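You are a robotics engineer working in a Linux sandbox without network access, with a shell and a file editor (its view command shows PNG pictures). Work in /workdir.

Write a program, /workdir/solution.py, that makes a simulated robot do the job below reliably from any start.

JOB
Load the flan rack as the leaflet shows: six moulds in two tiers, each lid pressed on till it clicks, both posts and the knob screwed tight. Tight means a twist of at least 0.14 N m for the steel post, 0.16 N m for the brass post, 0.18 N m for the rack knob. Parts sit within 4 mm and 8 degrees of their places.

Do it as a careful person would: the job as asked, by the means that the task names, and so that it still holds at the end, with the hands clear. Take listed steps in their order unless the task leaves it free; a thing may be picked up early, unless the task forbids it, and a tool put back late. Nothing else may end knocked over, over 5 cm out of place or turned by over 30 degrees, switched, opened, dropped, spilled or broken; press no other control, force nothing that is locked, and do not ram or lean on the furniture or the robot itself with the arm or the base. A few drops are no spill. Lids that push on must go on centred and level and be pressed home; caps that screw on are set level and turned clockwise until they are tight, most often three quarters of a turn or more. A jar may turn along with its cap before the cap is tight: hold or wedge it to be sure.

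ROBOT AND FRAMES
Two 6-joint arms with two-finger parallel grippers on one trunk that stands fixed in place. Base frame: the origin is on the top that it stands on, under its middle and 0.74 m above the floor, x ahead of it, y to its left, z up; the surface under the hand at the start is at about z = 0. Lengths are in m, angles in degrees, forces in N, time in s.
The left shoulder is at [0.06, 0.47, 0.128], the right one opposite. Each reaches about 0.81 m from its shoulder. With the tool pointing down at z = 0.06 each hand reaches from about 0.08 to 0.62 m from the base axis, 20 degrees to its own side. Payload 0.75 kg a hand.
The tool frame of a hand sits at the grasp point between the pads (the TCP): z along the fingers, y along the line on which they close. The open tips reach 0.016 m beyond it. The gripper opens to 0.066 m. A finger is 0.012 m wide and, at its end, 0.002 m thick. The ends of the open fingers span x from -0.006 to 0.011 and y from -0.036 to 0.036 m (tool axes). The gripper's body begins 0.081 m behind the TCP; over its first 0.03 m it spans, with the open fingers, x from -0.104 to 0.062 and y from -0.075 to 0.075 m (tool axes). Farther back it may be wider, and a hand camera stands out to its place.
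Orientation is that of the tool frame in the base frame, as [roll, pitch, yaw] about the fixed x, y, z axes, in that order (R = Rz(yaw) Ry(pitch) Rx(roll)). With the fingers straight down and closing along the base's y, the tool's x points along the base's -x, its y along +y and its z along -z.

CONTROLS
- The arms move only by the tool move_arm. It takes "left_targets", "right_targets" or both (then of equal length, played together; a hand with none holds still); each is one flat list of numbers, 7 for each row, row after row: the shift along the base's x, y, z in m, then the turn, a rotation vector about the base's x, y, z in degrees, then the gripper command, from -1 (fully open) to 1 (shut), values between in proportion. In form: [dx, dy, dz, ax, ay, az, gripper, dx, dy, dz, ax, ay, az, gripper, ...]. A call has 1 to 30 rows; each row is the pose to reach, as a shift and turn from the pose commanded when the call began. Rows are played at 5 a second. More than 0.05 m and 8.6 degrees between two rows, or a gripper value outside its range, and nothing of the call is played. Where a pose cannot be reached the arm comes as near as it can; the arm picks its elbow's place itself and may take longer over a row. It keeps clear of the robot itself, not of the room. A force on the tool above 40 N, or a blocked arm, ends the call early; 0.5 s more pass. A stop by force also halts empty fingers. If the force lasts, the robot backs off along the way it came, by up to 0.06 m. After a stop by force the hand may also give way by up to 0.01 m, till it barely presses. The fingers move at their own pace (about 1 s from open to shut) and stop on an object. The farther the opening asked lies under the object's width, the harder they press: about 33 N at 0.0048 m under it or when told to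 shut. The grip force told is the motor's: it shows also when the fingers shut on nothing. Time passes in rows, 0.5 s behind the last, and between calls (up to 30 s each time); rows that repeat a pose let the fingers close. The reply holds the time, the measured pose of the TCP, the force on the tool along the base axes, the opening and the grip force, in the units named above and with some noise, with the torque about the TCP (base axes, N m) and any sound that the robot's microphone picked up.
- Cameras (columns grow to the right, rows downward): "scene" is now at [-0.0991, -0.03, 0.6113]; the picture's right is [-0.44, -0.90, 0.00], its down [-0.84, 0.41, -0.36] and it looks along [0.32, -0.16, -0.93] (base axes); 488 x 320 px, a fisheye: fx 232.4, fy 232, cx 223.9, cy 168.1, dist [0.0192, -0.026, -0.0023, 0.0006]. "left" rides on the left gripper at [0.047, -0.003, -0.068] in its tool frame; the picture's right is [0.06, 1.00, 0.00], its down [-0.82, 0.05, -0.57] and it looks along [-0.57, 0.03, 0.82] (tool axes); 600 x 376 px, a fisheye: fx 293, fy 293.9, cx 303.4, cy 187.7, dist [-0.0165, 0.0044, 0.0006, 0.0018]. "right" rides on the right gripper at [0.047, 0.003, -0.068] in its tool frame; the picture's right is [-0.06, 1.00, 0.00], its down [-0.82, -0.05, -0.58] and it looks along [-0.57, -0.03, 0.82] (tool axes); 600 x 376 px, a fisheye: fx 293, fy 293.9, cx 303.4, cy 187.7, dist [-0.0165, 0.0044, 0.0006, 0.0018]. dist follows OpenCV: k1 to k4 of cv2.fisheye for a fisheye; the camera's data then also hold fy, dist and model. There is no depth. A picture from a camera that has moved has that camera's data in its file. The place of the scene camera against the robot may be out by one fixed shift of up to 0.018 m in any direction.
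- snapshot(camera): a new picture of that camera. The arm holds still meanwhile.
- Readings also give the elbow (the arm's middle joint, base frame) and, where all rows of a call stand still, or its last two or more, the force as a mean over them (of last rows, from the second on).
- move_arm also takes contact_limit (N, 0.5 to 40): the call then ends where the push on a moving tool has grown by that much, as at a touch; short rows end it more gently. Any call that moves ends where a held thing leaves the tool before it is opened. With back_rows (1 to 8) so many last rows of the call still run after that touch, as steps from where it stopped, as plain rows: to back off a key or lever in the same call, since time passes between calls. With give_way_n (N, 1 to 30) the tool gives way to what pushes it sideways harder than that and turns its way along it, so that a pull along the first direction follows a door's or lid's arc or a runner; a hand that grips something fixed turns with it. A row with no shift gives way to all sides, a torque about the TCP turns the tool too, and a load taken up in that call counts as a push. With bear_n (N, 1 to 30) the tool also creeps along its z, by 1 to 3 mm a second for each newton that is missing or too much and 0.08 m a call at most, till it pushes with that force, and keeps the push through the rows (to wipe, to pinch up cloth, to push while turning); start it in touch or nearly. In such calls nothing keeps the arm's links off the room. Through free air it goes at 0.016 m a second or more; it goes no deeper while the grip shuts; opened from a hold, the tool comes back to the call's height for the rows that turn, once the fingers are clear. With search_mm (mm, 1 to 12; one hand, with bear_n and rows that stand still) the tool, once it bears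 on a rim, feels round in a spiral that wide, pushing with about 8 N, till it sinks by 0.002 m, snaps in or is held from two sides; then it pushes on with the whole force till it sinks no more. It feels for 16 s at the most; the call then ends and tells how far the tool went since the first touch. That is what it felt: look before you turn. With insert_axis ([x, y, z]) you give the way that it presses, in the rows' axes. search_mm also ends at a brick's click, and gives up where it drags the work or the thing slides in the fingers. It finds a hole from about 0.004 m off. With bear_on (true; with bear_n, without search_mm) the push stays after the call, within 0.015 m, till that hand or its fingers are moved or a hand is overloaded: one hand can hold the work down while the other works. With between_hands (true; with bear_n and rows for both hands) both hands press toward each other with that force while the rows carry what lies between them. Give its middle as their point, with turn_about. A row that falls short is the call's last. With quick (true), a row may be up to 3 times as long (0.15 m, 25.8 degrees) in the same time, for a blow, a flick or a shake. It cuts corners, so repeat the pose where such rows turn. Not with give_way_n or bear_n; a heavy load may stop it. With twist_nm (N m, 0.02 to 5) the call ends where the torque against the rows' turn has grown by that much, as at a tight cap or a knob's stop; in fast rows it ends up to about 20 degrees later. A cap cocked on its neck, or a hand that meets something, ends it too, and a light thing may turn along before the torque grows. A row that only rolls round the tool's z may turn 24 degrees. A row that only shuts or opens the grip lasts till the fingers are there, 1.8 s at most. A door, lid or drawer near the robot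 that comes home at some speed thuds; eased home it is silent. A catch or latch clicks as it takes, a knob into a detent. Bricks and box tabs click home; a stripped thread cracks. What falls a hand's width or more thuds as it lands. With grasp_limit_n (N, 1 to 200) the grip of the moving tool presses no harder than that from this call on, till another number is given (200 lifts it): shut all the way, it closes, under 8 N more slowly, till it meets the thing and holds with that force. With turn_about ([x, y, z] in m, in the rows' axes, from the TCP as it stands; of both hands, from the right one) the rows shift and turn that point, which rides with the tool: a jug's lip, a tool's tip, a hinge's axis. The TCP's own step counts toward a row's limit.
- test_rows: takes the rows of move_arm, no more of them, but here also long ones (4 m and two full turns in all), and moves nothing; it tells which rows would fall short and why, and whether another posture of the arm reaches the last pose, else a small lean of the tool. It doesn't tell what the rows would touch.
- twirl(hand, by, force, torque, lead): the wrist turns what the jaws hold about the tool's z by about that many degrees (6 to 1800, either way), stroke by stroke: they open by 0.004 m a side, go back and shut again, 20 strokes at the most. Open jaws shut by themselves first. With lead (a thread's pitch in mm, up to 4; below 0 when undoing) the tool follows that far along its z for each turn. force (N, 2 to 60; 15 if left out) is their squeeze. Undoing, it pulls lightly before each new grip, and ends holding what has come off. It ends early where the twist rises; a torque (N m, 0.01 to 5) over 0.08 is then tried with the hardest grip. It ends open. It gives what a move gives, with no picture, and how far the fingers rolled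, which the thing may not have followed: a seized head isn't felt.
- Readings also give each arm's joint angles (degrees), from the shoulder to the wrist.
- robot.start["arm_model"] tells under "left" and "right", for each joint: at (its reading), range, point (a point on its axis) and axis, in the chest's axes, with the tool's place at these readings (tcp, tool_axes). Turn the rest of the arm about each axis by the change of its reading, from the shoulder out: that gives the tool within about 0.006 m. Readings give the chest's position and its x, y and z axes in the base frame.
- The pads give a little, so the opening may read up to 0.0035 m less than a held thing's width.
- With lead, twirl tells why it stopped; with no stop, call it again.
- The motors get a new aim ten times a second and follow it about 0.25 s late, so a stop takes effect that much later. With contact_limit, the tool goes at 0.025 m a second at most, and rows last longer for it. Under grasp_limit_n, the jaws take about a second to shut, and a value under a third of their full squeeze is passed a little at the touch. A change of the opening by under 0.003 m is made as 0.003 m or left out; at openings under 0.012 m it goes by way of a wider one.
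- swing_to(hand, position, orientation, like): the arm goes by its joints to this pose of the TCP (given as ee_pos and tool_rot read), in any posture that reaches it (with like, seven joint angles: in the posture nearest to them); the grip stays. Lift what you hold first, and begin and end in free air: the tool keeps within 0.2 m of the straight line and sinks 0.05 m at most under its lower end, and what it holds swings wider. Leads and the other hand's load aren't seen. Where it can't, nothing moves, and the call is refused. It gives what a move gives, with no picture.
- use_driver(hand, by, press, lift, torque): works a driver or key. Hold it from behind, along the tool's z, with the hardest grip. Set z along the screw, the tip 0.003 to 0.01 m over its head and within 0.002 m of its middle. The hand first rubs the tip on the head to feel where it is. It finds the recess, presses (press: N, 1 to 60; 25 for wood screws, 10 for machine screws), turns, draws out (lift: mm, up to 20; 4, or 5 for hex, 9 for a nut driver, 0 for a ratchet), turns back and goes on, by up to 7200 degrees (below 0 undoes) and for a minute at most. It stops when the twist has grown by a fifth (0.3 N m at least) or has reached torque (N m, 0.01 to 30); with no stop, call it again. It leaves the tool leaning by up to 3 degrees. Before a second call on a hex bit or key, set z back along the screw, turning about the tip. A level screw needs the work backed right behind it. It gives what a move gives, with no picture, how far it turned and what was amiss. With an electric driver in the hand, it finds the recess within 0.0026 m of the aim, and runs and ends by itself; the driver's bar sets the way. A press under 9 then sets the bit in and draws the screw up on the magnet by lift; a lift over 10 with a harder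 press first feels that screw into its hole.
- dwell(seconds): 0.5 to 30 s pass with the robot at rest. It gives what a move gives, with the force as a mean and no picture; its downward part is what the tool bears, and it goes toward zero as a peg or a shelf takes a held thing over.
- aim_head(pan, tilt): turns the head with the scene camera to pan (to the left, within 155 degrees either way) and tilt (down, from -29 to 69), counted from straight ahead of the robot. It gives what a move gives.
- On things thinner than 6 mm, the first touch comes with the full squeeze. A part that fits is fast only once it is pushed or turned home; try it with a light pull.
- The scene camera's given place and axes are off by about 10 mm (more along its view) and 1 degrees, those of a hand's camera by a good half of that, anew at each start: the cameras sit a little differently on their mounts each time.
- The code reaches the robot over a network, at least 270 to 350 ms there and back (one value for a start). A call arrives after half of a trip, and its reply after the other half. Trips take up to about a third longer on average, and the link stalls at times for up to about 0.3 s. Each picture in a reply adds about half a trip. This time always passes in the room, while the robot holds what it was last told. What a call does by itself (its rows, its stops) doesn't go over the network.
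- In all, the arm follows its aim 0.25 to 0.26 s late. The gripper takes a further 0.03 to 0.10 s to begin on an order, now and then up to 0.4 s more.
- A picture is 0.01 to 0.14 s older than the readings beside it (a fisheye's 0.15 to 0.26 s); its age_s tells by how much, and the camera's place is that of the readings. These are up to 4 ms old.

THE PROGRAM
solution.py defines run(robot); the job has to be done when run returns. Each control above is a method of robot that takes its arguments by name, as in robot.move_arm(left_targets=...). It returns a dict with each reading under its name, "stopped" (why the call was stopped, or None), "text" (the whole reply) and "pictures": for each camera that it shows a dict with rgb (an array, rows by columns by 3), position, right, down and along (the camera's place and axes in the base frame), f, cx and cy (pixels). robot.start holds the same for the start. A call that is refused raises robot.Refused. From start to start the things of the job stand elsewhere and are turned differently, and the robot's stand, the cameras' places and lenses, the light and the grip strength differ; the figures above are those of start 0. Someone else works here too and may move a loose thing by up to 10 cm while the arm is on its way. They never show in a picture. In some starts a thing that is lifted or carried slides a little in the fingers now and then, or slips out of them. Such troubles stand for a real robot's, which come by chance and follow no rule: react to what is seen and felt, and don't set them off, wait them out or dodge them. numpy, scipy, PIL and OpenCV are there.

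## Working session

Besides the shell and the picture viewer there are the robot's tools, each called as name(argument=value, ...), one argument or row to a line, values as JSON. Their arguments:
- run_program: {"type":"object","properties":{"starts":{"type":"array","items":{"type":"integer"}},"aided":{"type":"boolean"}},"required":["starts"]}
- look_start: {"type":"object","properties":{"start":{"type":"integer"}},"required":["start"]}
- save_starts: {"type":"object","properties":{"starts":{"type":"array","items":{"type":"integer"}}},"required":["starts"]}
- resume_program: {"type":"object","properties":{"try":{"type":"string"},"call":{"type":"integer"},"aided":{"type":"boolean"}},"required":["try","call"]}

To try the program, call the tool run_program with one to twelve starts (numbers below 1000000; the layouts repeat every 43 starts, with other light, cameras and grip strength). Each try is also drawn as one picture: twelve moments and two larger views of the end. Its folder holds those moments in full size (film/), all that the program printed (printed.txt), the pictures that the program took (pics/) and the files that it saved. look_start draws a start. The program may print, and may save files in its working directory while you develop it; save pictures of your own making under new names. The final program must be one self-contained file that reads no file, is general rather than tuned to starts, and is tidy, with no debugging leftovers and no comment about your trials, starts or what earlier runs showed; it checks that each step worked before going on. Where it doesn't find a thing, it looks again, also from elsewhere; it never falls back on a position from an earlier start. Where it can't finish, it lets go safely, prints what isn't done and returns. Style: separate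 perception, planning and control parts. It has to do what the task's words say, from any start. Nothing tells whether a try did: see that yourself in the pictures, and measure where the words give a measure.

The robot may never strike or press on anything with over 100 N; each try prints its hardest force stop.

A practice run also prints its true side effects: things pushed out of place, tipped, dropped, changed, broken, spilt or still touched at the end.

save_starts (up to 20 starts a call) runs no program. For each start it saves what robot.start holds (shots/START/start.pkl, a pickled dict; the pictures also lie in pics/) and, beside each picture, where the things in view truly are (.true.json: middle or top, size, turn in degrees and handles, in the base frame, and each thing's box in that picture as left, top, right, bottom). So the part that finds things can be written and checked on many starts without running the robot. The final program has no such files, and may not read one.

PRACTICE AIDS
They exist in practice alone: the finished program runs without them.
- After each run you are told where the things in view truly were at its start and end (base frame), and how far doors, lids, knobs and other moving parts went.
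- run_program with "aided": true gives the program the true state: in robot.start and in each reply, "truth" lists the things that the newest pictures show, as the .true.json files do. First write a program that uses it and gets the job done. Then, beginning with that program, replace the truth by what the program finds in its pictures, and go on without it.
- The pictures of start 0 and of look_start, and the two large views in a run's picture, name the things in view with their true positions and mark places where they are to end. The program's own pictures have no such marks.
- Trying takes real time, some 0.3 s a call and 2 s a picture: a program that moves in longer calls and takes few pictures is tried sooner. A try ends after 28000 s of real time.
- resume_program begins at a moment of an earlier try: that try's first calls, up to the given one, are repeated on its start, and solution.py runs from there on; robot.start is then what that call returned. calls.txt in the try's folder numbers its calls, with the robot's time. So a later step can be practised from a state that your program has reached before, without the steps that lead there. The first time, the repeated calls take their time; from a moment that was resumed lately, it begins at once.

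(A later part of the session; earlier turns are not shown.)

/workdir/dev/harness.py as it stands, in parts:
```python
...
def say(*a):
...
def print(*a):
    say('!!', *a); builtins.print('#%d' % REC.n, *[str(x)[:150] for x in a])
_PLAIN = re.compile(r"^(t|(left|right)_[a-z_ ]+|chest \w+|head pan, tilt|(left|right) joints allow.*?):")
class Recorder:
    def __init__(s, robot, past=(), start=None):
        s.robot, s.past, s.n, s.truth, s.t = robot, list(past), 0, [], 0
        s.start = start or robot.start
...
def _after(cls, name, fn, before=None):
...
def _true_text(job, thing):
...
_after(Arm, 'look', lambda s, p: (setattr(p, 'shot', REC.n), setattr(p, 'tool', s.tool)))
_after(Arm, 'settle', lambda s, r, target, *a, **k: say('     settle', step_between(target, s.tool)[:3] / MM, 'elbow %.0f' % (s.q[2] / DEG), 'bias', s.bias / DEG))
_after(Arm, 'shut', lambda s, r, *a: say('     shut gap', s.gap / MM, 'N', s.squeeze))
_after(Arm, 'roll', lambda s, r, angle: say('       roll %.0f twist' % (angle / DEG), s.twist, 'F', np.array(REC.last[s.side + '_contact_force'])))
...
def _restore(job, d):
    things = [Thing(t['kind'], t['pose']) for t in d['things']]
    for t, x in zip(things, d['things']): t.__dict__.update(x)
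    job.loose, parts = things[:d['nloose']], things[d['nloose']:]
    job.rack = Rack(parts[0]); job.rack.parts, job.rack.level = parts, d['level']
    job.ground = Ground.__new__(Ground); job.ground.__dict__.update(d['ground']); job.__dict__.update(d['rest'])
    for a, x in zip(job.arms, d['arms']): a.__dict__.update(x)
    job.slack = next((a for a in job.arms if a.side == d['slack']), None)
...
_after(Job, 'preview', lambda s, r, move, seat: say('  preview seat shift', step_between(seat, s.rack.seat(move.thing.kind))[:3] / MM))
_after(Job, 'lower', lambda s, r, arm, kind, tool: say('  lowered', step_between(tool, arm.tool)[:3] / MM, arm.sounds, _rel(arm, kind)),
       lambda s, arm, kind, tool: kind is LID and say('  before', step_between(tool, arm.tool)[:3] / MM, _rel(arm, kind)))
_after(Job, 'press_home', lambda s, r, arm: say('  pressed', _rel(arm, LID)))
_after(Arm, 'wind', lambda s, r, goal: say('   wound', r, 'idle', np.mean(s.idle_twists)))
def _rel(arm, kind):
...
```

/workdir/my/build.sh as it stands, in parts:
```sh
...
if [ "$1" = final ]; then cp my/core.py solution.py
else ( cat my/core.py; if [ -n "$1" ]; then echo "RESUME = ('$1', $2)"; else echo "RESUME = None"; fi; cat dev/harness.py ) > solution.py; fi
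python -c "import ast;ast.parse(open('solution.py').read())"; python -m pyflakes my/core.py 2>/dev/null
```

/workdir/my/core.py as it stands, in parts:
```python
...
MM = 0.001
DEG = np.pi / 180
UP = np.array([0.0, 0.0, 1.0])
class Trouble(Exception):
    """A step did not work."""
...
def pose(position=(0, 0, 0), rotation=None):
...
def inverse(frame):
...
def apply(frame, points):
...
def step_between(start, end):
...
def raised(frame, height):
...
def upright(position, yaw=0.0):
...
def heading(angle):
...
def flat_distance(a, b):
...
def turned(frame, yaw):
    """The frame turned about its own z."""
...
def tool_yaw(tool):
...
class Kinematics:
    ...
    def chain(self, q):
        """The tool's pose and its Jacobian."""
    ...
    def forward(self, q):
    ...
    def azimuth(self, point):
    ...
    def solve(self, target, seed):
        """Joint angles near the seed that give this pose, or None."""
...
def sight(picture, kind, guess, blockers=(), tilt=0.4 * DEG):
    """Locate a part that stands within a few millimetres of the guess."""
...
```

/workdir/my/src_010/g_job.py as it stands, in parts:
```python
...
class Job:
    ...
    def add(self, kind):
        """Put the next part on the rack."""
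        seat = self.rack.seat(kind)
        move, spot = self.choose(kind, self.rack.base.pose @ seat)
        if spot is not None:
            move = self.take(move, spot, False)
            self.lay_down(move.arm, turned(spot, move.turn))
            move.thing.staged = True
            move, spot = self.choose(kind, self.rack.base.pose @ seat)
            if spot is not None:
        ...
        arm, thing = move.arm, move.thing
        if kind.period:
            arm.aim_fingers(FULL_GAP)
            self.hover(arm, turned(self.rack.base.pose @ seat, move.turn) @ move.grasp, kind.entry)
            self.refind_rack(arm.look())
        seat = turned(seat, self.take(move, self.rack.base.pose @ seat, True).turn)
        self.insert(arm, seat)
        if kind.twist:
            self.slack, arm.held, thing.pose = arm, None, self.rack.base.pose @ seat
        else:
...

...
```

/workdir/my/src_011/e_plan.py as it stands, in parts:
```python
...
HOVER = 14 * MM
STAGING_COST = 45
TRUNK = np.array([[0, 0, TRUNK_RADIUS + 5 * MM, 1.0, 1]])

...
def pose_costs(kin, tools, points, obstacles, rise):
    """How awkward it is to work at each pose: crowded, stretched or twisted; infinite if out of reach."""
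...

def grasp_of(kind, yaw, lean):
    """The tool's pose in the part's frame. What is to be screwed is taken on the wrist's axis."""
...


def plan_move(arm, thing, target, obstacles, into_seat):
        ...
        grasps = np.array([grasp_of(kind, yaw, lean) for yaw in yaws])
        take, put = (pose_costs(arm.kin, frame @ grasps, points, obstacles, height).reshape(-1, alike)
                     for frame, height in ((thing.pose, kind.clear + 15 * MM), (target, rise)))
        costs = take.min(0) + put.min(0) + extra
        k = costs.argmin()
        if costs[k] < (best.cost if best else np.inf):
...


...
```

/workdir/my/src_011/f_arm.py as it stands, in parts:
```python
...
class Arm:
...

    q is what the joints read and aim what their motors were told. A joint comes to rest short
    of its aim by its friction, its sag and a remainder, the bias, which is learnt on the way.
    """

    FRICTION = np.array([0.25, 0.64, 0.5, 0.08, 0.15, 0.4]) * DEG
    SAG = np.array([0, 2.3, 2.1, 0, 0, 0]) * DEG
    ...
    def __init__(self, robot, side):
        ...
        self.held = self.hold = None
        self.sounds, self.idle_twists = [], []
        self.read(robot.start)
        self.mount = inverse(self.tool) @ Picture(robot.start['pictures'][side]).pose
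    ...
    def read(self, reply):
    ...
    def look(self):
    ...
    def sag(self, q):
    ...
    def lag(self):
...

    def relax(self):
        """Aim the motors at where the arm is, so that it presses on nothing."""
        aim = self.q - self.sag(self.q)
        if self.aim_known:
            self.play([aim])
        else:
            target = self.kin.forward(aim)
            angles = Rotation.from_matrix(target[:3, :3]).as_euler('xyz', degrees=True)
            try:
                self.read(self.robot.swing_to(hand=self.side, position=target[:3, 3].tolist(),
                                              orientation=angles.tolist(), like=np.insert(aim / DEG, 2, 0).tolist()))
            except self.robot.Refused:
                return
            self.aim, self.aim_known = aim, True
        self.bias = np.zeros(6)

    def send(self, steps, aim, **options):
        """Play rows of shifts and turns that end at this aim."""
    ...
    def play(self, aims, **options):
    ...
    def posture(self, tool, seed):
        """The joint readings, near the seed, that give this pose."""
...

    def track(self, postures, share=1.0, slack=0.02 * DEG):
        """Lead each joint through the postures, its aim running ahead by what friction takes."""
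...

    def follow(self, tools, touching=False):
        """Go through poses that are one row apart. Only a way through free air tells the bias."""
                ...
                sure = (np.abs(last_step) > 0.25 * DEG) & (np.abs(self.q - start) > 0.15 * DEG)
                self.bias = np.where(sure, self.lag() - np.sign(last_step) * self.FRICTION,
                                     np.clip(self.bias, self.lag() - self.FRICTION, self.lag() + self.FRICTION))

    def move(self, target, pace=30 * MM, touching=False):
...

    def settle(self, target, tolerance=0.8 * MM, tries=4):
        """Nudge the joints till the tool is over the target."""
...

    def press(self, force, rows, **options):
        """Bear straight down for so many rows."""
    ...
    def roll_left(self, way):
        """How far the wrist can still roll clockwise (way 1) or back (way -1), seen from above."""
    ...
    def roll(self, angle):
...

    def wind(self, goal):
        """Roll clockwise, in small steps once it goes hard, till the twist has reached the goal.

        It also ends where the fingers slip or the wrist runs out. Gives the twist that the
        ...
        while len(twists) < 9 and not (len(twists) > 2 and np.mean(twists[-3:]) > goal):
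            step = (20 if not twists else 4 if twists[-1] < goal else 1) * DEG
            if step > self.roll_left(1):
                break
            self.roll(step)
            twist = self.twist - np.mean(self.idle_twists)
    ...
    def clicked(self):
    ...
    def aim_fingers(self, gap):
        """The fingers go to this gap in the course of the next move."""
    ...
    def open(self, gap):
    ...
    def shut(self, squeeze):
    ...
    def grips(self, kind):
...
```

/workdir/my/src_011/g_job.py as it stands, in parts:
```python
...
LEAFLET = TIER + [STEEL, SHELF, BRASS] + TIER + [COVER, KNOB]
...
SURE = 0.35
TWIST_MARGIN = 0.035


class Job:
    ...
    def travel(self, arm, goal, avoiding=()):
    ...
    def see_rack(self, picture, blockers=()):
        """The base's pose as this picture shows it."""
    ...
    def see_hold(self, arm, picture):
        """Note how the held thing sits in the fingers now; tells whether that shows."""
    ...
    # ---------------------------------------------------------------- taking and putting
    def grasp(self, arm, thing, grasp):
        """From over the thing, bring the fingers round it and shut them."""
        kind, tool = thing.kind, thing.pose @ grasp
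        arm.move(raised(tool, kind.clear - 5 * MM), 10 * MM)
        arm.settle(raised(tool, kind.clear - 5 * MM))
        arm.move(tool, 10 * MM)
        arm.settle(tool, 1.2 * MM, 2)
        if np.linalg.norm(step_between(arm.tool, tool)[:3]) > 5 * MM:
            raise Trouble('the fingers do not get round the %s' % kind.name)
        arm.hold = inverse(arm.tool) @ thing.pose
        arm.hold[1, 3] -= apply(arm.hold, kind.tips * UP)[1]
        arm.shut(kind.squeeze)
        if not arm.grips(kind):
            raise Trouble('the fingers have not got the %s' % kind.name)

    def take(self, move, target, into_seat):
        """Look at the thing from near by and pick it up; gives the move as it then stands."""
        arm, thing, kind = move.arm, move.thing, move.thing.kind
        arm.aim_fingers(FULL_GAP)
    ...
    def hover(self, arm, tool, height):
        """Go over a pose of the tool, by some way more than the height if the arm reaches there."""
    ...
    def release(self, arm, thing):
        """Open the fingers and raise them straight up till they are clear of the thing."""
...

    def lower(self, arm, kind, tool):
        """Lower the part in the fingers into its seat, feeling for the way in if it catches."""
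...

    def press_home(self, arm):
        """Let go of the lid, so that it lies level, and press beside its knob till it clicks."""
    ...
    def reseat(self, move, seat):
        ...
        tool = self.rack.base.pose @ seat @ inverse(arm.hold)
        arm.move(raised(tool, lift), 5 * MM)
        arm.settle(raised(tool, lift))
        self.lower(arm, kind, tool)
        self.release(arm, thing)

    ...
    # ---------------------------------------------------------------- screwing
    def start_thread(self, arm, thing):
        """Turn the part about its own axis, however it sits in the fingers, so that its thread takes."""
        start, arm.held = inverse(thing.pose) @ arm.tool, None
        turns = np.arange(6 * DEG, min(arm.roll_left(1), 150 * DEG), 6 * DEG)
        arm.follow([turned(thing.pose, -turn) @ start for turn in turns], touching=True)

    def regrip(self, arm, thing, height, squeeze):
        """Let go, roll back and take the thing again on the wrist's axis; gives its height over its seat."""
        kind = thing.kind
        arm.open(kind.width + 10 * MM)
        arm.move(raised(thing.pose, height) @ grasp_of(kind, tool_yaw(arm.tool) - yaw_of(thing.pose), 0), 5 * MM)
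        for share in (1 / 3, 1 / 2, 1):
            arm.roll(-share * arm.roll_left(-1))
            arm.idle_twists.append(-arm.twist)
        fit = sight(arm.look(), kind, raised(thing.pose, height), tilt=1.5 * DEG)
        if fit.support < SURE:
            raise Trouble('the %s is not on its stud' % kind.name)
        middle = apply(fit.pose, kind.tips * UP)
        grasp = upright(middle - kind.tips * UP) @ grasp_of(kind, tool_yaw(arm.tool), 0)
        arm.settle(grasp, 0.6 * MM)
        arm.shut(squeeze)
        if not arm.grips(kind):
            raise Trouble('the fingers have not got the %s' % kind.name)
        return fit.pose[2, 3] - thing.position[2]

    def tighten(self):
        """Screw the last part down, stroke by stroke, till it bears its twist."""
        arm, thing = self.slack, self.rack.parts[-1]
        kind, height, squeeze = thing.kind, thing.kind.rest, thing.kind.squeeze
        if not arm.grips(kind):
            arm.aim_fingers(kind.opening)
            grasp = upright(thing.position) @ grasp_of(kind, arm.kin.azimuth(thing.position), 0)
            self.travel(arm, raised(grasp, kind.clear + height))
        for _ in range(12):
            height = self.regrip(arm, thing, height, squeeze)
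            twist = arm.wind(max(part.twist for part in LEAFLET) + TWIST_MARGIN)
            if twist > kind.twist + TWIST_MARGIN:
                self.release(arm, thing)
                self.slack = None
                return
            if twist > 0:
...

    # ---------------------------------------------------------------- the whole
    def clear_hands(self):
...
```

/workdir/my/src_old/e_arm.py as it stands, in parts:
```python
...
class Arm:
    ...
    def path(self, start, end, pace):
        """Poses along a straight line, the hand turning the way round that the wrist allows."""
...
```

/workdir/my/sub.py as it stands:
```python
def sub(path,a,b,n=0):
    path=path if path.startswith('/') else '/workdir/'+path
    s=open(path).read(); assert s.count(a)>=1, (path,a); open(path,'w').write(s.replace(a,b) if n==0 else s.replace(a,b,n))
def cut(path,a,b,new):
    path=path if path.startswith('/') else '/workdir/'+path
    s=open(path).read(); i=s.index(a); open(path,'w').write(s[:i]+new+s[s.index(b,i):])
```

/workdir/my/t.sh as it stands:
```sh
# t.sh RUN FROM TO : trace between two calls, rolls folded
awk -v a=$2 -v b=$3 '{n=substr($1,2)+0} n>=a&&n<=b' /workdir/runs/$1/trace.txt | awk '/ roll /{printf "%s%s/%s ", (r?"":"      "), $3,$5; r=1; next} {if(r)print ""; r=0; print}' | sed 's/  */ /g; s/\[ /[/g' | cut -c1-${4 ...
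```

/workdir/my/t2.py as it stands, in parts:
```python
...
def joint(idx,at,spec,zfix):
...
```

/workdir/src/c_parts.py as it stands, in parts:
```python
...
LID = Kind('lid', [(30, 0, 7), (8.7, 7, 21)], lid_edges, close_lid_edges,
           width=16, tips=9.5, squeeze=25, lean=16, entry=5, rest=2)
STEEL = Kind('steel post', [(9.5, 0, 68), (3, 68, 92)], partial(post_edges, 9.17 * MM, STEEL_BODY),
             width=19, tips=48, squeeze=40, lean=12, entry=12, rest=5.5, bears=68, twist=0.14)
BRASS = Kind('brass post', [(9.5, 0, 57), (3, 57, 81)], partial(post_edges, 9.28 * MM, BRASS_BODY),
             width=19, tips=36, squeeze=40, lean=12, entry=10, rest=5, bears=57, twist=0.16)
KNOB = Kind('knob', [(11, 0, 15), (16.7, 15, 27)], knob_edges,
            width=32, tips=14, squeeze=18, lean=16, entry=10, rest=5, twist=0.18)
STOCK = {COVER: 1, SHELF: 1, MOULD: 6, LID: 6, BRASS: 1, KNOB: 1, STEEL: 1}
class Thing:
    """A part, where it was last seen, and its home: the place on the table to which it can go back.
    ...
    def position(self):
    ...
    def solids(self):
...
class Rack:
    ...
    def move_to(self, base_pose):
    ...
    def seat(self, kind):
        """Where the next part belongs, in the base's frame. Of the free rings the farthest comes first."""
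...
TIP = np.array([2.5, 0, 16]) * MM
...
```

```bash
cd /workdir; python - <<'E'
import sys; sys.path.insert(0,'my')
from sub import *
p='src/f_arm.py'
sub(p,"FRICTION = np.array([0.25, 0.64, 0.5, 0.08, 0.15, 0.4]) * DEG","FRICTION = np.array([0.27, 0.66, 0.5, 0.15, 0.17, 0.4]) * DEG")
sub(p,"        self.sounds, self.idle_twists = [], []\n","        self.sounds, self.idle_twists, self.shunned = [], [], []\n")
sub(p,"""    of its aim by its friction, its sag and a remainder, the bias, which is learnt on the way.
""","""    of its aim by its friction, its sag and a remainder, the bias, which is learnt on the way.
    hold is the pose of the held thing in the tool's frame; shunned lists grasps that have failed.
""")
cut(p,"    def track(self","    def follow(",'''    def track(self, postures):
        """Lead each joint through the postures, its aim running ahead by what friction takes."""
        lead, last, aims = np.zeros(6), self.q, []
        for q in postures:
            moves = np.abs(q - last) > 0.02 * DEG
            lead = np.where(moves, np.sign(q - last) * self.FRICTION, lead)
            last = np.where(moves, q, last)
            aims.append(last - self.sag(last) + self.bias + lead)
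        self.play(aims)

    def bound_bias(self):
        """The bias, as far as it agrees with where the free arm has come to rest."""
        return np.clip(self.bias, self.lag() - self.FRICTION, self.lag() + self.FRICTION)

''')
sub(p,"""                self.bias = np.where(sure, self.lag() - np.sign(last_step) * self.FRICTION,
                                     np.clip(self.bias, self.lag() - self.FRICTION, self.lag() + self.FRICTION))
""","""                self.bias = np.where(sure, self.lag() - np.sign(last_step) * self.FRICTION, self.bound_bias())
""")
cut(p,"    def settle(self","    def press(",'''    def slopes(self, point):
        """How a point that rides with the tool moves with each joint."""
        tool, jacobian = self.kin.chain(self.q + self.offsets)
        return jacobian[:3] + np.cross(jacobian[3:].T, tool[:3, :3] @ point).T

    def settle(self, target, point=TIP, way=UP, tolerance=0.5 * MM):
        """Bring a point of the tool onto the line that leads this way to its place in the target pose.

        Only the wrist bends for it, since the large joints go by jerks of some millimetres.
        """
        for _ in range(6):
            slopes = self.slopes(point)[:, 3:5]
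            turns = np.linalg.solve(np.c_[slopes, way], apply(target, point) - apply(self.tool, point))[:2]
            turns *= np.abs(turns) * np.linalg.norm(slopes, axis=0) > tolerance
            if not turns.any():
                break
            self.track([self.q + np.r_[0, 0, 0, np.clip(turns, -DEG, DEG), 0]] * 2)
            self.bias = self.bound_bias()

    def centre(self, target):
        """Bring the fingers, which are near this pose, closely to it."""
        miss = step_between(self.tool, target)
        if np.linalg.norm(miss[:3]) > 3.5 * MM or np.linalg.norm(miss[3:5]) > DEG:
            self.move(target, 5 * MM)
        self.settle(target)

    def dip_way(self, point):
        """How a point of the tool moves in a dip, for each unit of height."""
        return self.slopes(point)[:, 1] / self.slopes(point)[2, 1]

    def dip(self, point, rise):
        """Raise or lower a point of the tool by the shoulder alone. The other joints stick, so it keeps its line."""
        turn, count = np.eye(6)[1] * rise / self.slopes(point)[2, 1], int(abs(rise) / (3 * MM)) + 1
        self.track([self.q + turn * min(k + 1, count) / count for k in range(count + 1)])

    def before_dip(self, target, point, rise):
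        """The pose from which a dip by rise leads to the target."""
        q = self.posture(target, self.q) + self.offsets
        return self.kin.forward(q + np.eye(6)[1] * rise / self.slopes(point)[2, 1])

''')
sub(p,'''    def wind(self, goal):
        """Roll clockwise, in small steps once it goes hard, till the twist has reached the goal.
''','''    def wind(self, goal, stride):
        """Roll clockwise by strides, and in small steps once it goes hard, till the twist has reached the goal.
''')
sub(p,"""            step = (20 if not twists else 4 if twists[-1] < goal else 1) * DEG
            if step > self.roll_left(1):
                break
""","""            step = min(stride if not twists else 4 * DEG if twists[-1] < goal else DEG, self.roll_left(1))
            if step < 0.9 * DEG:
                break
""")

p='src/c_parts.py'
sub(p,"entry=12, rest=5.5, bears=68","entry=12, rest=4.5, bears=68")
sub(p,"entry=10, rest=5, bears=57","entry=10, rest=4, bears=57")
sub(p,"width=32, tips=14, squeeze=18, lean=16, entry=10, rest=5, twist=0.18","width=33, tips=13, squeeze=20, lean=16, entry=10, rest=6.3, twist=0.18")

p='src/e_plan.py'
sub(p,"""        take, put = (pose_costs(arm.kin, frame @ grasps, points, obstacles, height).reshape(-1, alike)
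                     for frame, height in ((thing.pose, kind.clear + 15 * MM), (target, rise)))
""","""        take, put = (pose_costs(arm.kin, frame @ grasps, points, obstacles, height).reshape(-1, alike)
                     for frame, height in ((thing.pose, kind.clear + 15 * MM), (target, rise)))
        take += SHUNNING_COST * resemblance(thing.pose @ grasps, arm.shunned).reshape(-1, alike)
""")
sub(p,"STAGING_COST = 45\n","STAGING_COST, SHUNNING_COST = 45, 200\n")
sub(p,"def grasp_of(",'''def resemblance(tools, others):
    """For each pose, how many of the others are much like it."""
    others = np.reshape(others, (-1, 4, 4))
    near = np.linalg.norm(tools[:, None, :3, 3] - others[:, :3, 3], axis=2) < 20 * MM
    return (near & (np.einsum('aij,bij->ab', tools[:, :3, :3], others[:, :3, :3]) > 1 + 2 * np.cos(25 * DEG))).sum(1)


def grasp_of(''')

p='src/g_job.py'
cut(p,"    def grasp(self","    def take(",'''    def grasp(self, arm, thing, grasp):
        """From over the thing, bring the fingers round it and shut them."""
        kind, tool = thing.kind, thing.pose @ grasp
        arm.shunned.append(tool)
        arm.move(raised(tool, kind.clear - 5 * MM), 10 * MM)
        arm.settle(tool, tolerance=1.5 * MM)
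        arm.move(tool, 10 * MM)
        arm.centre(tool)
        if np.linalg.norm(step_between(arm.tool, tool)[:3]) > 5 * MM:
            raise Trouble('the fingers do not get round the %s' % kind.name)
        arm.hold = inverse(arm.tool) @ thing.pose
        arm.hold[1, 3] -= apply(arm.hold, kind.tips * UP)[1]
        arm.shut(kind.squeeze)
        if not arm.grips(kind):
            raise Trouble('the fingers have not got the %s' % kind.name)
        arm.shunned.pop()

''')
cut(p,"    def lower(self","    def press_home(",'''    def enter(self, arm, kind, tool, reach):
        """Dip the part in the fingers into the mouth of its seat; tells whether it has gone in.

        Where it lands on the rim, it is lifted and tried again, first in the same spot, then around it.
        """
        foot, drop = arm.hold[:3, 3], min(kind.entry - kind.rest, 6 * MM)
        mouth = raised(tool, kind.entry)

        def height():
            return apply(arm.tool, foot)[2] - apply(mouth, foot)[2]

        arm.move(arm.before_dip(mouth, foot, 5 * MM), 6 * MM)
        rim = -np.inf
        for shift in [np.zeros(3)] * 2 + list(reach * heading(np.array([0, 180, 120, 300, 60, 240]) * DEG)):
            arm.settle(pose(shift) @ mouth, foot, arm.dip_way(foot))
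            arm.dip(foot, -7 * MM - height())
            rim = max(rim, height())
            if kind is LID or height() < max(-0.5 * drop, rim - 0.7 * drop):
                return True
            arm.dip(foot, 5 * MM - height())
        return False

    def sink(self, arm, kind, tool):
        """Lower the part, which has entered its seat, all the way."""
        def height():
            return step_between(tool, arm.tool)[2]

        if height() > kind.rest + 1.5 * MM and kind is not LID:
            arm.move(raised(tool, kind.rest - 2 * MM), 2.5 * MM, touching=True)
        if kind is LID or kind.period:
            arm.press(14 if kind is LID else 6, 8)
        if kind is LID and height() > 3.5 * MM and not arm.clicked():
            arm.press(8, 3, search_mm=4)
        if not -6 * MM < height() < kind.rest + 3.5 * MM:
            raise Trouble('the %s does not go into its seat' % kind.name)

    def line_up(self, arm, seat):
        """Bring the held part over its seat and take a last look; gives the tool's pose that seats it."""
        kind = arm.held.kind
        self.hover(arm, self.rack.base.pose @ seat @ inverse(arm.hold), kind.entry)
        picture = arm.look()
        if not self.see_hold(arm, picture):
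            raise Trouble('the %s does not sit right in the hand' % kind.name)
        if not kind.period:
            base = self.see_rack(picture, Thing(kind, arm.tool @ arm.hold).solids())
            if kind is not LID:
                self.rack.move_to(base)
            elif flat_distance(base[:3, 3], self.rack.base.position) > 5 * MM:
                raise Trouble('the rack has moved')
        return self.rack.base.pose @ seat @ inverse(arm.hold)

    def on_stud(self, arm, seat):
        """Whether a picture, too, shows the part in the fingers down on its stud."""
        kind, picture = arm.held.kind, arm.look()
        if not self.see_hold(arm, picture):
            return False
        self.rack.move_to(self.see_rack(picture, Thing(kind, arm.tool @ arm.hold).solids()))
        off = (inverse(self.rack.base.pose @ seat) @ arm.tool @ arm.hold)[:3, 3]
        return np.hypot(*off[:2]) < 3 * MM and off[2] < kind.entry - 1.2 * MM

    def insert(self, arm, seat):
        """Put the held part into its seat."""
        thing, kind = arm.held, arm.held.kind
        for reach in (1.4 * MM, 2.2 * MM, 3 * MM):
            tool = self.line_up(arm, seat)
            arm.sounds.clear()
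            if self.enter(arm, kind, tool, reach):
                self.sink(arm, kind, tool)
                if not kind.twist or self.on_stud(arm, seat):
                    thing.pose = self.rack.base.pose @ seat
                    return
                arm.move(raised(arm.tool, kind.entry), 5 * MM)
        raise Trouble('the %s does not find its way in' % kind.name)

''')
sub(p,"""        arm.move(raised(tool, lift), 5 * MM)
        arm.settle(raised(tool, lift))
        self.lower(arm, kind, tool)
""","""        if kind.period:
            arm.move(raised(tool, lift), 5 * MM)
        elif not self.enter(arm, kind, tool, 2 * MM):
            arm.held = thing
            raise Trouble('the %s does not find its way in' % kind.name)
        self.sink(arm, kind, tool)
""")
cut(p,"    def start_thread(","    # ---------------------------------------------------------------- the whole",'''    def start_thread(self, arm, thing):
        """Turn the part about its own axis, however it sits in the fingers, so that its thread takes."""
        start, arm.held = inverse(thing.pose) @ arm.tool, None
        turns = np.arange(6 * DEG, min(arm.roll_left(1), 150 * DEG), 6 * DEG)
        arm.follow([turned(thing.pose, -turn) @ start for turn in turns], touching=True)

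    def over_thread(self, arm, thing, height):
        """Bring the open fingers upright round the part that is being screwed on."""
        kind = thing.kind
        if arm.grips(kind):
            arm.open(kind.width + THREAD_PLAY)
            yaw = tool_yaw(arm.tool)
        else:
            yaw = arm.kin.azimuth(thing.position)
            arm.aim_fingers(kind.width + THREAD_PLAY)
            self.travel(arm, raised(upright(thing.position) @ grasp_of(kind, yaw, 0), height + kind.clear))
            self.see_thread(arm, thing, height)
        arm.move(raised(upright(thing.position) @ grasp_of(kind, yaw, 0), height), 5 * MM)

    def see_thread(self, arm, thing, height):
        """Look at the part that is being screwed on; gives its height over its seat."""
        fit = sight(arm.look(), thing.kind, raised(thing.pose, height), tilt=DEG)
        if fit.support < SURE:
            raise Trouble('the %s does not show on its stud' % thing.kind.name)
        shift = (apply(fit.pose, thing.kind.tips * UP) - thing.position) * [1, 1, 0]
        self.rack.move_to(pose(shift) @ self.rack.base.pose)
        return fit.pose[2, 3] - thing.position[2]

    def regrip(self, arm, thing, height, squeeze):
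        """Roll the open fingers back and take the part on the wrist's axis; gives its height over its seat."""
        for share in (1 / 3, 1 / 2, 1):
            arm.roll(-share * arm.roll_left(-1))
            arm.idle_twists.append(-arm.twist)
        height = self.see_thread(arm, thing, height)
        arm.centre(raised(upright(thing.position) @ grasp_of(thing.kind, tool_yaw(arm.tool), 0), height))
        arm.shut(squeeze)
        if not arm.grips(thing.kind):
            raise Trouble('the fingers have not got the %s' % thing.kind.name)
        return height

    def tighten(self):
        """Screw the last part down, stroke by stroke, till it bears its twist."""
        arm, thing = self.slack, self.rack.parts[-1]
        kind, height, squeeze = thing.kind, thing.kind.rest, thing.kind.squeeze
        self.over_thread(arm, thing, height)
        for _ in range(12):
            height = self.regrip(arm, thing, height, squeeze)
            twist = arm.wind(max(part.twist for part in LEAFLET) + TWIST_MARGIN, (60 if height > 2 * MM else 20) * DEG)
            if twist > kind.twist + TWIST_MARGIN:
                self.release(arm, thing)
                self.slack = None
                return
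            arm.open(kind.width + THREAD_PLAY)
            if twist > 0:
                squeeze *= 1.25
        raise Trouble('the %s does not come tight' % kind.name)

''')
sub(p,"TWIST_MARGIN = 0.035\n","TWIST_MARGIN = 0.035\nTHREAD_PLAY = 14 * MM\n")

p='dev/harness.py'
cut(p,"_after(Arm, 'settle'","_after(Arm, 'shut'","""def _settled(s, r, target, point=TIP, way=UP, **k):
    d = apply(s.tool, point) - apply(target, point)
    say('     settle n', REC.n - s.__dict__.pop('_n0'), (d - way * d[2])[:2] / MM, 'z', d[2] / MM, 'tilt', step_between(target, s.tool)[3:5] / DEG, 'elbow %.0f' % (s.q[2] / DEG))
    s._dip = (target, way)
def _dipped(s, r, point, rise):
    target, way = s._dip; d = apply(s.tool, point) - apply(target, point)
    say('     dip', rise / MM, (d - way * d[2])[:2] / MM, 'z', d[2] / MM)
_after(Arm, 'settle', _settled, lambda s, *a, **k: setattr(s, '_n0', REC.n))
_after(Arm, 'dip', _dipped)
""")
cut(p,"_after(Job, 'lower'","_after(Job, 'press_home'","""_after(Job, 'sink', lambda s, r, arm, kind, tool: say('  lowered', step_between(tool, arm.tool)[:3] / MM, arm.sounds, _rel(arm, kind)),
       lambda s, arm, kind, tool: kind is LID and say('  before', step_between(tool, arm.tool)[:3] / MM, _rel(arm, kind)))
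_after(Job, 'on_stud', lambda s, r, arm, seat: say('  on stud', r, (inverse(s.rack.base.pose @ seat) @ arm.tool @ arm.hold)[:3, 3] / MM, _true_text(s, Thing(arm.held.kind, arm.tool @ arm.hold))))
""")
sub(p,"lambda s, r, goal: say('   wound'","lambda s, r, *a: say('   wound'")
sub(p,"for a, x in zip(job.arms, d['arms']): a.__dict__.update(x)","for a, x in zip(job.arms, d['arms']): a.__dict__.update(x)")
E
sh my/build.sh; grep -n "===" runs/011_start16/trace.txt runs/011_start3/trace.txt runs/011_start12/trace.txt| grep -E "steel|brass|knob" | cut -c1-110
```

```text
runs/011_start16/trace.txt:122:#223 === t 438 cpu 39 put on a steel post 11
runs/011_start16/trace.txt:131:#241 === t 477 cpu 40 put on a steel post 11
runs/011_start16/trace.txt:148:#270 === t 546 cpu 42 tighten the steel post 11
runs/011_start16/trace.txt:161:#309 === t 620 cpu 56 tighten the steel post 11
runs/011_start16/trace.txt:174:#349 === t 710 cpu 69 tighten the steel post 11
runs/011_start16/trace.txt:187:#389 === t 802 cpu 83 tighten the steel post 11
runs/011_start16/trace.txt:200:#429 === t 894 cpu 97 tighten the steel post 11
runs/011_start16/trace.txt:213:#469 === t 984 cpu 110 tighten the steel post 11
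runs/011_start3/trace.txt:132:#233 === t 470 cpu 42 put on a steel post 11
runs/011_start3/trace.txt:141:#250 === t 506 cpu 43 put on a steel post 11
runs/011_start3/trace.txt:155:#271 === t 553 cpu 45 tighten the steel post 11
runs/011_start3/trace.txt:306:#474 === t 852 cpu 57 put on a brass post 9
runs/011_start3/trace.txt:320:#495 === t 894 cpu 59 tighten the brass post 9
runs/011_start3/trace.txt:333:#534 === t 967 cpu 67 tighten the brass post 9
runs/011_start3/trace.txt:346:#574 === t 1051 cpu 75 tighten the brass post 9
runs/011_start3/trace.txt:359:#614 === t 1137 cpu 84 tighten the brass post 9
runs/011_start3/trace.txt:372:#654 === t 1223 cpu 93 tighten the brass post 9
runs/011_start3/trace.txt:385:#694 === t 1307 cpu 101 tighten the brass post 9
runs/011_start12/trace.txt:123:#224 === t 474 cpu 38 put on a steel post 11
runs/011_start12/trace.txt:132:#246 === t 519 cpu 40 put on a steel post 11
runs/011_start12/trace.txt:149:#271 === t 590 cpu 42 tighten the steel post 11
runs/011_start12/trace.txt:293:#465 === t 882 cpu 51 put on a brass post 9
runs/011_start12/trace.txt:310:#488 === t 952 cpu 52 tighten the brass post 9
runs/011_start12/trace.txt:600:#897 === t 1663 cpu 81 put on a knob 1
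runs/011_start12/trace.txt:617:#924 === t 1721 cpu 82 tighten the knob 1
runs/011_start12/trace.txt:628:#963 === t 1797 cpu 84 tighten the knob 1
runs/011_start12/trace.txt:641:#1003 === t 1879 cpu 87 tighten the knob 1
runs/011_start12/trace.txt:654:#1043 === t 1961 cpu 90 tighten the knob 1
runs/011_start12/trace.txt:665:#1083 === t 2043 cpu 93 tighten the knob 1
runs/011_start12/trace.txt:678:#1123 === t 2124 cpu 95 tighten the knob 1
```

```bash
cd /workdir; python - <<'E'
import sys; sys.path.insert(0,'my')
from sub import *
p='src/f_arm.py'
cut(p,"    def relax(self","    def send(",'''    def relax(self):
        """Aim the motors at where the arm is, so that it presses on nothing."""
        aim = self.q - self.sag(self.q)
        if self.aim_known:
            return self.play([aim + self.bias])
        target = self.kin.forward(aim)
        angles = Rotation.from_matrix(target[:3, :3]).as_euler('xyz', degrees=True)
        try:
            self.read(self.robot.swing_to(hand=self.side, position=target[:3, 3].tolist(),
                                          orientation=angles.tolist(), like=np.insert(aim / DEG, 2, 0).tolist()))
        except self.robot.Refused:
            return
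        self.aim, self.bias, self.aim_known = aim, np.zeros(6), True

''')
p='src/g_job.py'
sub(p,"""        if height() > kind.rest + 1.5 * MM and kind is not LID:
            arm.move(raised(tool, kind.rest - 2 * MM), 2.5 * MM, touching=True)
        if kind is LID or kind.period:
            arm.press(14 if kind is LID else 6, 8)
        if kind is LID and height() > 3.5 * MM and not arm.clicked():
            arm.press(8, 3, search_mm=4)
""","""        if kind.period:
            arm.move(raised(tool, -2 * MM), 2.5 * MM, touching=True)
            arm.press(6, 8)
        elif kind is LID:
            arm.press(14, 8)
            if height() > 3.5 * MM and not arm.clicked():
                arm.press(8, 3, search_mm=4)
        elif height() > kind.rest + 0.5 * MM:
            arm.dip(arm.hold[:3, 3], kind.rest - 2 * MM - height())
""")
p='dev/harness.py'
sub(p,"""    say('!!', *a); builtins.print('#%d' % REC.n, *[str(x)[:150] for x in a])
""","""    say('!!', *a); builtins.print('#%d' % REC.n, *[str(x)[:150] for x in a])
    _TROUBLES.append(a)
    if len(_TROUBLES) > 4: raise RuntimeError('enough')
_TROUBLES = []
""")
E
sh my/build.sh
```

```text
(no output)
```

run_program(
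  starts=[3,16],
  aided=true,
)

```text
start 3: the program ran to its end; ended at 2158 s after 1304 calls; force stops 0; side effects: none; picture: runs/013_start3/film.png
truly, at the start (base frame, m): flan rack base middle [0.379, -0.065, 0.013], turned 3.0 degrees; flan mould middle [0.233, 0.34, 0.027], turned -90.0 degrees; flan mould middle [0.233, 0.25, 0.027], turned -90.0 degrees; flan mould middle [0.22, 0.157, 0.027], turned 129.0 degrees; flan mould middle [0.298, 0.1, 0.027], turned -90.0 degrees; flan mould middle [0.385, 0.089, 0.027], turned -136.0 degrees; flan mould middle [0.468, 0.1, 0.027], turned -90.0 degrees; rack shelf middle [0.406, 0.282, 0.013], turned -90.0 degrees; rack cover middle [0.406, -0.422, 0.013], turned -90.0 degrees; mould lid middle [0.233, -0.48, 0.017], turned -90.0 degrees; mould lid middle [0.233, -0.39, 0.017], turned -90.0 degrees; mould lid middle [0.053, -0.198, 0.011], turned 118.0 degrees; mould lid middle [0.298, -0.24, 0.017], turned -90.0 degrees; mould lid middle [0.384, -0.24, 0.017], turned -90.0 degrees; mould lid middle [0.468, -0.24, 0.017], turned -90.0 degrees; steel post middle [0.312, 0.168, 0.052], turned -90.0 degrees
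truly, at the end (base frame, m): flan rack base middle [0.379, -0.067, 0.013], turned 1.0 degrees; flan mould middle [0.381, -0.123, 0.035], turned -132.0 degrees; flan mould middle [0.331, -0.04, 0.035], turned -142.0 degrees; flan mould middle [0.334, -0.034, 0.106], turned -134.0 degrees; rack shelf middle [0.38, -0.067, 0.089], turned 115.0 degrees; rack cover middle [0.38, -0.066, 0.16], turned -45.0 degrees; mould lid middle [0.331, -0.04, 0.062], turned -78.0 degrees; mould lid middle [0.334, -0.034, 0.132], turned -72.0 degrees; rack knob middle [0.379, -0.067, 0.181], turned -80.0 degrees; lid tray middle [0.348, -0.36, 0.006], turned -90.0 degrees; yellow t-shirt middle [0.391, 0.518, 0.037], its own corners (two of the hem, then the upper outer ends) [[0.388, 0.522, 0.029], [0.397, 0.513, 0.006], [0.413, 0.587, 0.006], [0.402, 0.438, 0.026]], the middle of its top edge [0.453, 0.522, 0.01], 21% lying open; mould tray middle [0.348, 0.22, 0.006], turned -90.0 degrees; white wash basket middle [0.398, 0.525, 0.04], turned 0.0 degrees
#89 Trouble: the mould is not where it was seen.
#1060 Trouble: the fingers have not got the knob.
#1111 Trouble: the fingers have not got the knob.
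#1304 The rack is loaded.

start 16: the program ran to its end; ended at 2034 s after 1217 calls; force stops 0; side effects: none; picture: runs/013_start16/film.png
truly, at the start (base frame, m): flan rack base middle [0.324, -0.065, 0.013], turned -87.0 degrees; flan mould middle [0.157, 0.253, 0.021], turned -178.0 degrees; flan mould middle [0.245, 0.228, 0.027], turned 179.0 degrees; flan mould middle [0.233, 0.16, 0.027], turned -90.0 degrees; flan mould middle [0.307, 0.089, 0.027], turned 88.0 degrees; flan mould middle [0.384, 0.1, 0.027], turned -90.0 degrees; flan mould middle [0.468, 0.1, 0.027], turned -90.0 degrees; rack shelf middle [0.406, 0.282, 0.013], turned -90.0 degrees; rack cover middle [0.39, -0.429, 0.013], turned 177.0 degrees; mould lid middle [0.233, -0.48, 0.017], turned -90.0 degrees; mould lid middle [0.233, -0.39, 0.017], turned -90.0 degrees; mould lid middle [0.085, -0.203, 0.011], turned 37.0 degrees; mould lid middle [0.298, -0.24, 0.017], turned -90.0 degrees; mould lid middle [0.384, -0.24, 0.017], turned -90.0 degrees; mould lid middle [0.468, -0.24, 0.017], turned -90.0 degrees; steel post middle [0.312, 0.168, 0.052], turned -90.0 degrees
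truly, at the end (base frame, m): flan rack base middle [0.323, -0.065, 0.013], turned -87.0 degrees; flan mould middle [0.268, -0.068, 0.035], turned -175.0 degrees; flan mould middle [0.349, -0.015, 0.106], turned 153.0 degrees; flan mould middle [0.355, -0.112, 0.106], turned -101.0 degrees; flan mould middle [0.354, -0.112, 0.035], turned 81.0 degrees; flan mould middle [0.349, -0.016, 0.035], turned -93.0 degrees; flan mould middle [0.268, -0.069, 0.106], turned -104.0 degrees; rack shelf middle [0.324, -0.065, 0.089], turned -86.0 degrees; rack cover middle [0.323, -0.066, 0.16], turned -156.0 degrees; mould lid middle [0.349, -0.015, 0.132], turned -92.0 degrees; mould lid middle [0.354, -0.112, 0.062], turned -77.0 degrees; mould lid middle [0.355, -0.112, 0.132], turned -41.0 degrees; mould lid middle [0.268, -0.068, 0.062], turned -68.0 degrees; mould lid middle [0.268, -0.069, 0.132], turned -47.0 degrees; steel post middle [0.323, -0.065, 0.06], turned -71.0 degrees; brass post middle [0.323, -0.065, 0.136], turned -116.0 degrees
#516 Trouble: the shelf does not find its way in.
#1217 The rack is loaded.
```

```bash
cd /workdir; python my/yaws.py 013_start3 0 1304 'flan rack base,rack shelf,rack cover' | cut -c1-150 | tail -42; sh my/t.sh 013_start3 1020 1304 170 | grep -v -E "sight_rack|stock|settle" | sed 's/| plate.*//' | head -70
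```

```text
1 swin   base (379, -65, 0, 0, 3.0) shelf (406, 282, 6, 0, -90.0) cover (406, -422, 6, 0, -90.0)
468 move  shelf (405, 282, 26, 0, -98.0)
469 move  shelf (153, -101, 25, 1, -158.0)
471 move  shelf (154, -101, 3, 0, -150.0)
472 move  shelf (155, -99, 0, 0, -151.0)
488 move  shelf (154, -99, 0, 0, -148.0)
489 move  shelf (153, -101, 19, 0, -148.0)
490 move  shelf (378, -67, 117, 1, 125.0)
492 move  shelf (377, -68, 106, 0, 122.0)
493 move  shelf (379, -66, 105, 0, 122.0)
494 move  shelf (378, -67, 97, 1, 122.0)
495 move  shelf (379, -67, 82, 0, 122.0)
584 move   base (379, -67, 0, 0, 1.0)
704 move  shelf (380, -67, 82, 0, 120.0)
951 move {'bear_n': 21} shelf (380, -67, 82, 0, 116.0)
973 move  cover (405, -422, 28, 0, -90.0)
974 move  cover (380, -65, 188, 0, -35.0)
976 move  cover (378, -70, 186, 1, -34.0)
978 move  cover (379, -68, 186, 1, -34.0)
979 move  cover (382, -64, 175, 1, -35.0)
980 move  cover (383, -63, 178, 2, -35.0)
981 move  cover (381, -65, 182, 1, -35.0)
983 move  cover (379, -68, 183, 0, -35.0)
985 move  cover (380, -67, 168, 2, -35.0)
986 move  cover (379, -66, 152, 0, -34.0)
1295 move  cover (380, -66, 152, 0, -37.0)
1296 move  cover (380, -66, 152, 0, -39.0)
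1297 move  cover (380, -66, 152, 0, -42.0)
1298 move  cover (380, -66, 152, 0, -44.0)
#1020 dip -15.80 [0.6 1.2] z 0.17
#1021 dip 4.83 [1.5 2.3] z 6.20
#1028 dip -12.02 [-0.9 0.3] z 0.42
#1029 dip 4.58 [0.1 1.5] z 6.83
#1035 dip -20.63 [0.8 0. ] z -0.02
#1036 dip 5.02 [1.5 0.6] z 6.62
#1041 dip -13.70 [-1.2 -0.2] z -3.73
#1041 lowered [-0.4 -0.7 6.3] [] 
#1042 sight_held knob shot 1042 sup 0.83 35 d [0.1 0.3 -0. ] [1. -0.4 0. ]
#1042 on stud True [-1. -1.4 6.1] 
#1043 === t 1759 cpu 76 tighten the knob 1
 -101/-0.06 -101/-0.11 -101/-0.05 
#1050 sight knob shot 1050 sup 0.87 47 d [0.8 -2.7 -0.2] [0.3 0. -0. ]
#1060 shut gap 0.00 N 2.10
#1060 !! Trouble: the fingers have not got the knob.
#1094 === t 1847 cpu 79 tighten the knob 1
#1096 sight knob shot 1096 sup 0.87 47 d [-1.7 -0.4 -1.2] [-0.1 -0.3 -0. ]
 -54/-0.12 -54/-0.09 -54/-0.11 
#1101 sight knob shot 1101 sup 0.85 47 d [0.4 -0.8 -0.3] [-0. 0.6 0. ]
#1111 shut gap 0.00 N 6.90
#1111 !! Trouble: the fingers have not got the knob.
#1145 === t 1938 cpu 82 tighten the knob 1
#1147 sight knob shot 1147 sup 0.91 49 d [-2.2 -1.2 -2.2] [0.1 -0.4 -0. ]
 -54/-0.12 -54/-0.06 -54/-0.10 
#1152 sight knob shot 1152 sup 0.89 48 d [0.2 -0.1 -1.8] [0. 0.1 0. ]
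#1155 shut gap 32.30 N 19.20
#1155 regrip h 4.50 N 20 
 60/0.13 60/0.14 60/0.12 60/0.12 60/0.13 24/0.16 
#1161 wound 0.00 idle 0.11
 -108/-0.05 -108/-0.07 -108/-0.12 
#1167 sight knob shot 1167 sup 0.91 51 d [-0.3 -0.2 -0.6] [0.2 0.3 -0. ]
#1169 shut gap 32.40 N 18.00
#1169 regrip h 3.86 N 20 
 60/0.16 60/0.14 60/0.13 60/0.11 60/0.14 23/0.14 
#1175 wound 0.00 idle 0.11
 -108/-0.12 -108/-0.06 -108/-0.12 
#1181 sight knob shot 1181 sup 0.91 51 d [-0.7 -0.5 -1. ] [-0. 0.5 0. ]
#1184 shut gap 32.40 N 18.40
#1184 regrip h 2.91 N 20 
 60/0.15 60/0.13 60/0.15 60/0.12 60/0.11 24/0.10 
#1190 wound 0.00 idle 0.11
 -108/-0.09 -108/-0.10 -108/-0.10 
#1196 sight knob shot 1196 sup 0.85 47 d [0. 0.6 -1. ] [-0. 0.2 0. ]
#1199 shut gap 32.40 N 17.70
#1199 regrip h 1.90 N 20 
 20/0.11 20/0.13 20/0.15 20/0.11 20/0.15 20/0.15 20/0.15 20/0.16 20/0.12 20/0.12 20/0.10 20/0.14 20/0.16 20/0.11 20/0.16 20/0.14 4/0.18 
#1216 wound 0.00 idle 0.12
 -108/-0.09 -108/-0.04 -108/-0.05 
#1222 sight knob shot 1222 sup 0.73 40 d [-0.1 0.2 -1.1] [0.3 0.1 -0. ]
#1228 shut gap 32.40 N 18.30
#1228 regrip h 0.81 N 20 
 20/0.12 20/0.11 20/0.16 20/0.14 20/0.16 20/0.11 20/0.13 20/0.11 20/0.12 20/0.15 20/0.13 20/0.12 20/0.15 20/0.14 20/0.13 20/0.16 4/0.13 
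#1245 wound 0.00 idle 0.12
 -108/-0.08 -108/-0.10 -108/-0.14 
#1251 sight knob shot 1251 sup 0.86 48 d [-0.2 -0.2 -0.8] [0.1 0.2 0. ]
#1260 shut gap 31.40 N 19.10
#1260 regrip h 0.05 N 20 
 20/0.14 20/0.11 20/0.16 20/0.13 20/0.12 20/0.13 20/0.14 20/0.11 20/0.08 20/0.14 20/0.12 20/0.10 20/0.11 20/0.16 20/0.12 20/0.15 3/0.12 
#1277 wound 0.00 idle 0.12
 -108/-0.02 -108/-0.09 -108/-0.13 
#1283 sight knob shot 1283 sup 0.88 49 d [-0.4 0.2 -0.9] [-0. 0.2 0. ]
#1291 shut gap 32.40 N 18.20
#1291 regrip h -0.88 N 20 
 20/0.14 20/0.14 20/0.13 20/0.20 4/0.28 4/0.31 4/0.36 1/0.34 
#1299 wound 0.22 idle 0.12
#1304 !! The rack is loaded.
#1304 end t 2158 cpu 83
```

```bash
cd /workdir; sh my/t.sh 013_start16 395 570 150 | grep -v -E "stock" | head -130
```

```text
#396 settle n 6 [-0.3 -0.4] z 5.07 tilt [-1.7 -0.8] elbow 42
#397 dip -12.07 [-0.4 -0.2] z 1.98
#398 dip 3.02 [-1.5 0.8] z 3.79
#404 settle n 6 [0.3 -0.8] z 7.06 tilt [-2.6 -1.4] elbow 42
#405 dip -14.06 [1. -2.5] z 3.46
#406 dip 1.54 [1. -2.9] z 4.06
#410 settle n 4 [0. -0.1] z 1.14 tilt [-1.5 -1.2] elbow 43
#411 dip -8.14 [-0.4 0.5] z 0.75
#412 dip 4.25 [-0.8 1.7] z 6.35
#413 settle n 1 [0.4 -0.1] z 7.28 tilt [-2.8 -1.3] elbow 43
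#414 dip -14.28 [-0.4 0.7] z -0.01
#415 dip 5.01 [-1. 1.2] z 8.50
#417 sight_held shelf shot 417 sup 0.54 116 d [0. -0.1 -0. ] [-0. -0. 0.4]
#424 settle n 6 [-0.8 1.6] z 9.87 tilt [-0.3 -0.2] elbow 37
#425 dip -16.87 [-0.9 1.2] z 3.88
#426 dip 1.12 [-1.3 1.6] z 7.68
#432 settle n 6 [0. -0.6] z 8.07 tilt [-0.9 -0.4] elbow 38
#433 dip -15.07 [-1.1 1.6] z 0.39
#434 dip 4.61 [-1.4 2.6] z 9.48
#440 settle n 6 [-1. 1.3] z 10.53 tilt [-0.8 -1. ] elbow 38
#441 dip -17.53 [-0.8 0.7] z 2.64
#442 dip 2.36 [-0.8 0.6] z 8.64
#443 settle n 1 [0.5 0. ] z 7.60 tilt [-1. -0.3] elbow 39
#444 dip -14.60 [0.6 -0.7] z 2.30
#445 dip 2.70 [0.8 -1. ] z 7.40
#451 settle n 6 [0.6 -1.2] z 13.66 tilt [-1.2 -0.9] elbow 38
#452 dip -20.66 [-0.4 0.2] z 0.69
#453 dip 4.31 [-1.2 -0.1] z 8.30
#456 settle n 3 [0.3 0.5] z 10.34 tilt [-1.6 -1.3] elbow 39
#457 dip -17.34 [0.1 1.7] z 0.35
#458 dip 4.65 [-1.2 1.9] z 6.66
#459 settle n 1 [-0. -0.4] z 6.93 tilt [-0.6 -1.3] elbow 39
#460 dip -13.93 [-1.1 0.9] z 1.64
#461 dip 3.36 [-1.7 3.6] z 4.15
#467 settle n 6 [-0.2 0.8] z 6.00 tilt [-1.3 -0.6] elbow 40
#468 dip -13.00 [0.6 1.1] z 2.27
#469 dip 2.73 [1.2 0.5] z 4.77
#471 sight_held shelf shot 471 sup 0.57 122 d [-0. -0. 0.] [0. -0. 0.5]
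#473 settle n 1 [0.3 -0.3] z 9.46 tilt [-1.3 -0.8] elbow 39
#474 dip -16.46 [0.1 -0.2] z 8.45
#475 dip -3.45 [0.1 -0.3] z 7.25
#475 settle n 0 [0.1 -0.3] z 7.25 tilt [-1.2 -0.8] elbow 39
#476 dip -14.25 [-0.5 0.9] z 6.07
#477 dip -1.07 [-0.5 0.9] z 5.97
#483 settle n 6 [1.3 -0.6] z 24.39 tilt [-2.3 -2.2] elbow 37
#484 dip -31.39 [-0.3 -1.1] z 7.11
#485 dip -2.11 [-0.4 -1.1] z 4.42
#488 settle n 3 [-0.5 0.2] z 10.03 tilt [-0.9 0.2] elbow 38
#489 dip -17.03 [-1.2 -0.4] z 7.94
#490 dip -2.94 [-1.2 -0.1] z 4.45
#495 settle n 5 [-0.3 0.2] z 20.86 tilt [-1.8 -1. ] elbow 40
#496 dip -27.86 [0.2 -0.4] z 6.66
#497 dip -1.66 [1. -1.] z 5.55
#499 settle n 2 [0.5 -0.1] z 13.23 tilt [-2.9 -2. ] elbow 41
#500 dip -20.23 [0.3 1.4] z 6.22
#501 dip -1.22 [0.1 2.9] z 6.01
#506 settle n 5 [0.4 -0.1] z 18.19 tilt [-2.2 -2.3] elbow 42
#507 dip -25.19 [-1.2 1.7] z 5.01
#508 dip -0.01 [-1.4 2.7] z 6.70
#514 settle n 6 [-0.2 1.3] z 29.51 tilt [-5. -2.3] elbow 44
#515 dip -36.51 [0.2 0.5] z 9.08
#516 dip -4.08 [0.3 0.1] z 9.08
#516 !! Trouble: the shelf does not find its way in.
#519 sight_held shelf shot 519 sup 0.65 140 d [0.1 -0. -0. ] [-0.1 -0. 0.4]
#554 sight_rack rack shot 552 sup 0.55 277 d [-0.1 -1.3 -0.2] [-0.3 0.5 0.2]
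#554 sight_rack rack shot 552 sup 0.55 277 d [-0.1 -1.3 -0.2] [-0.3 0.5 0.2]
#554 sight_rack rack shot 554 sup 0.54 298 d [-0.6 0.3 0. ] [0.2 0.6 0.1]
#554 sight_rack rack shot 554 sup 0.54 298 d [-0.6 0.3 0. ] [0.2 0.6 0.1]
#554 sight_rack rack shot 546 sup 0.64 312 d [-0.7 -2.2 -2.7] [-0.4 0.5 0.3]
#554 === t 953 cpu 55 put on a shelf 10
#554 choose left shelf at [408. 280. 6.] lean 12 yaw -60 cost 50 spot None seat [322.2 -67.7 80.4]
#557 sight_rack rack shot 557 sup 0.65 220 d [0.7 2.1 2.7] [0.3 -0.4 -0.4]
#557 preview seat shift [-0. 0. 0.]
#559 sight shelf shot 559 sup 0.87 320 d [-0.2 -4.6 0.5] [-0. 0.1 -0.1]
#561 sight shelf shot 561 sup 0.72 179 d [-0.3 -0.2 0.1] [0.1 -0.1 0.1]
#563 settle n 1 [-0.3 0.5] z 14.28 tilt [-0.3 0.1] elbow 115
#566 settle n 2 [0.2 0.4] z 0.97 tilt [-0.3 0. ] elbow 116
#568 shut gap 21.00 N 33.60
#569 took left shelf at [403.5 281.2 6.6] lean 12 yaw -60 cost 47 true [404. 282.] z 25.0 tilt 0 yaw -90.0
```

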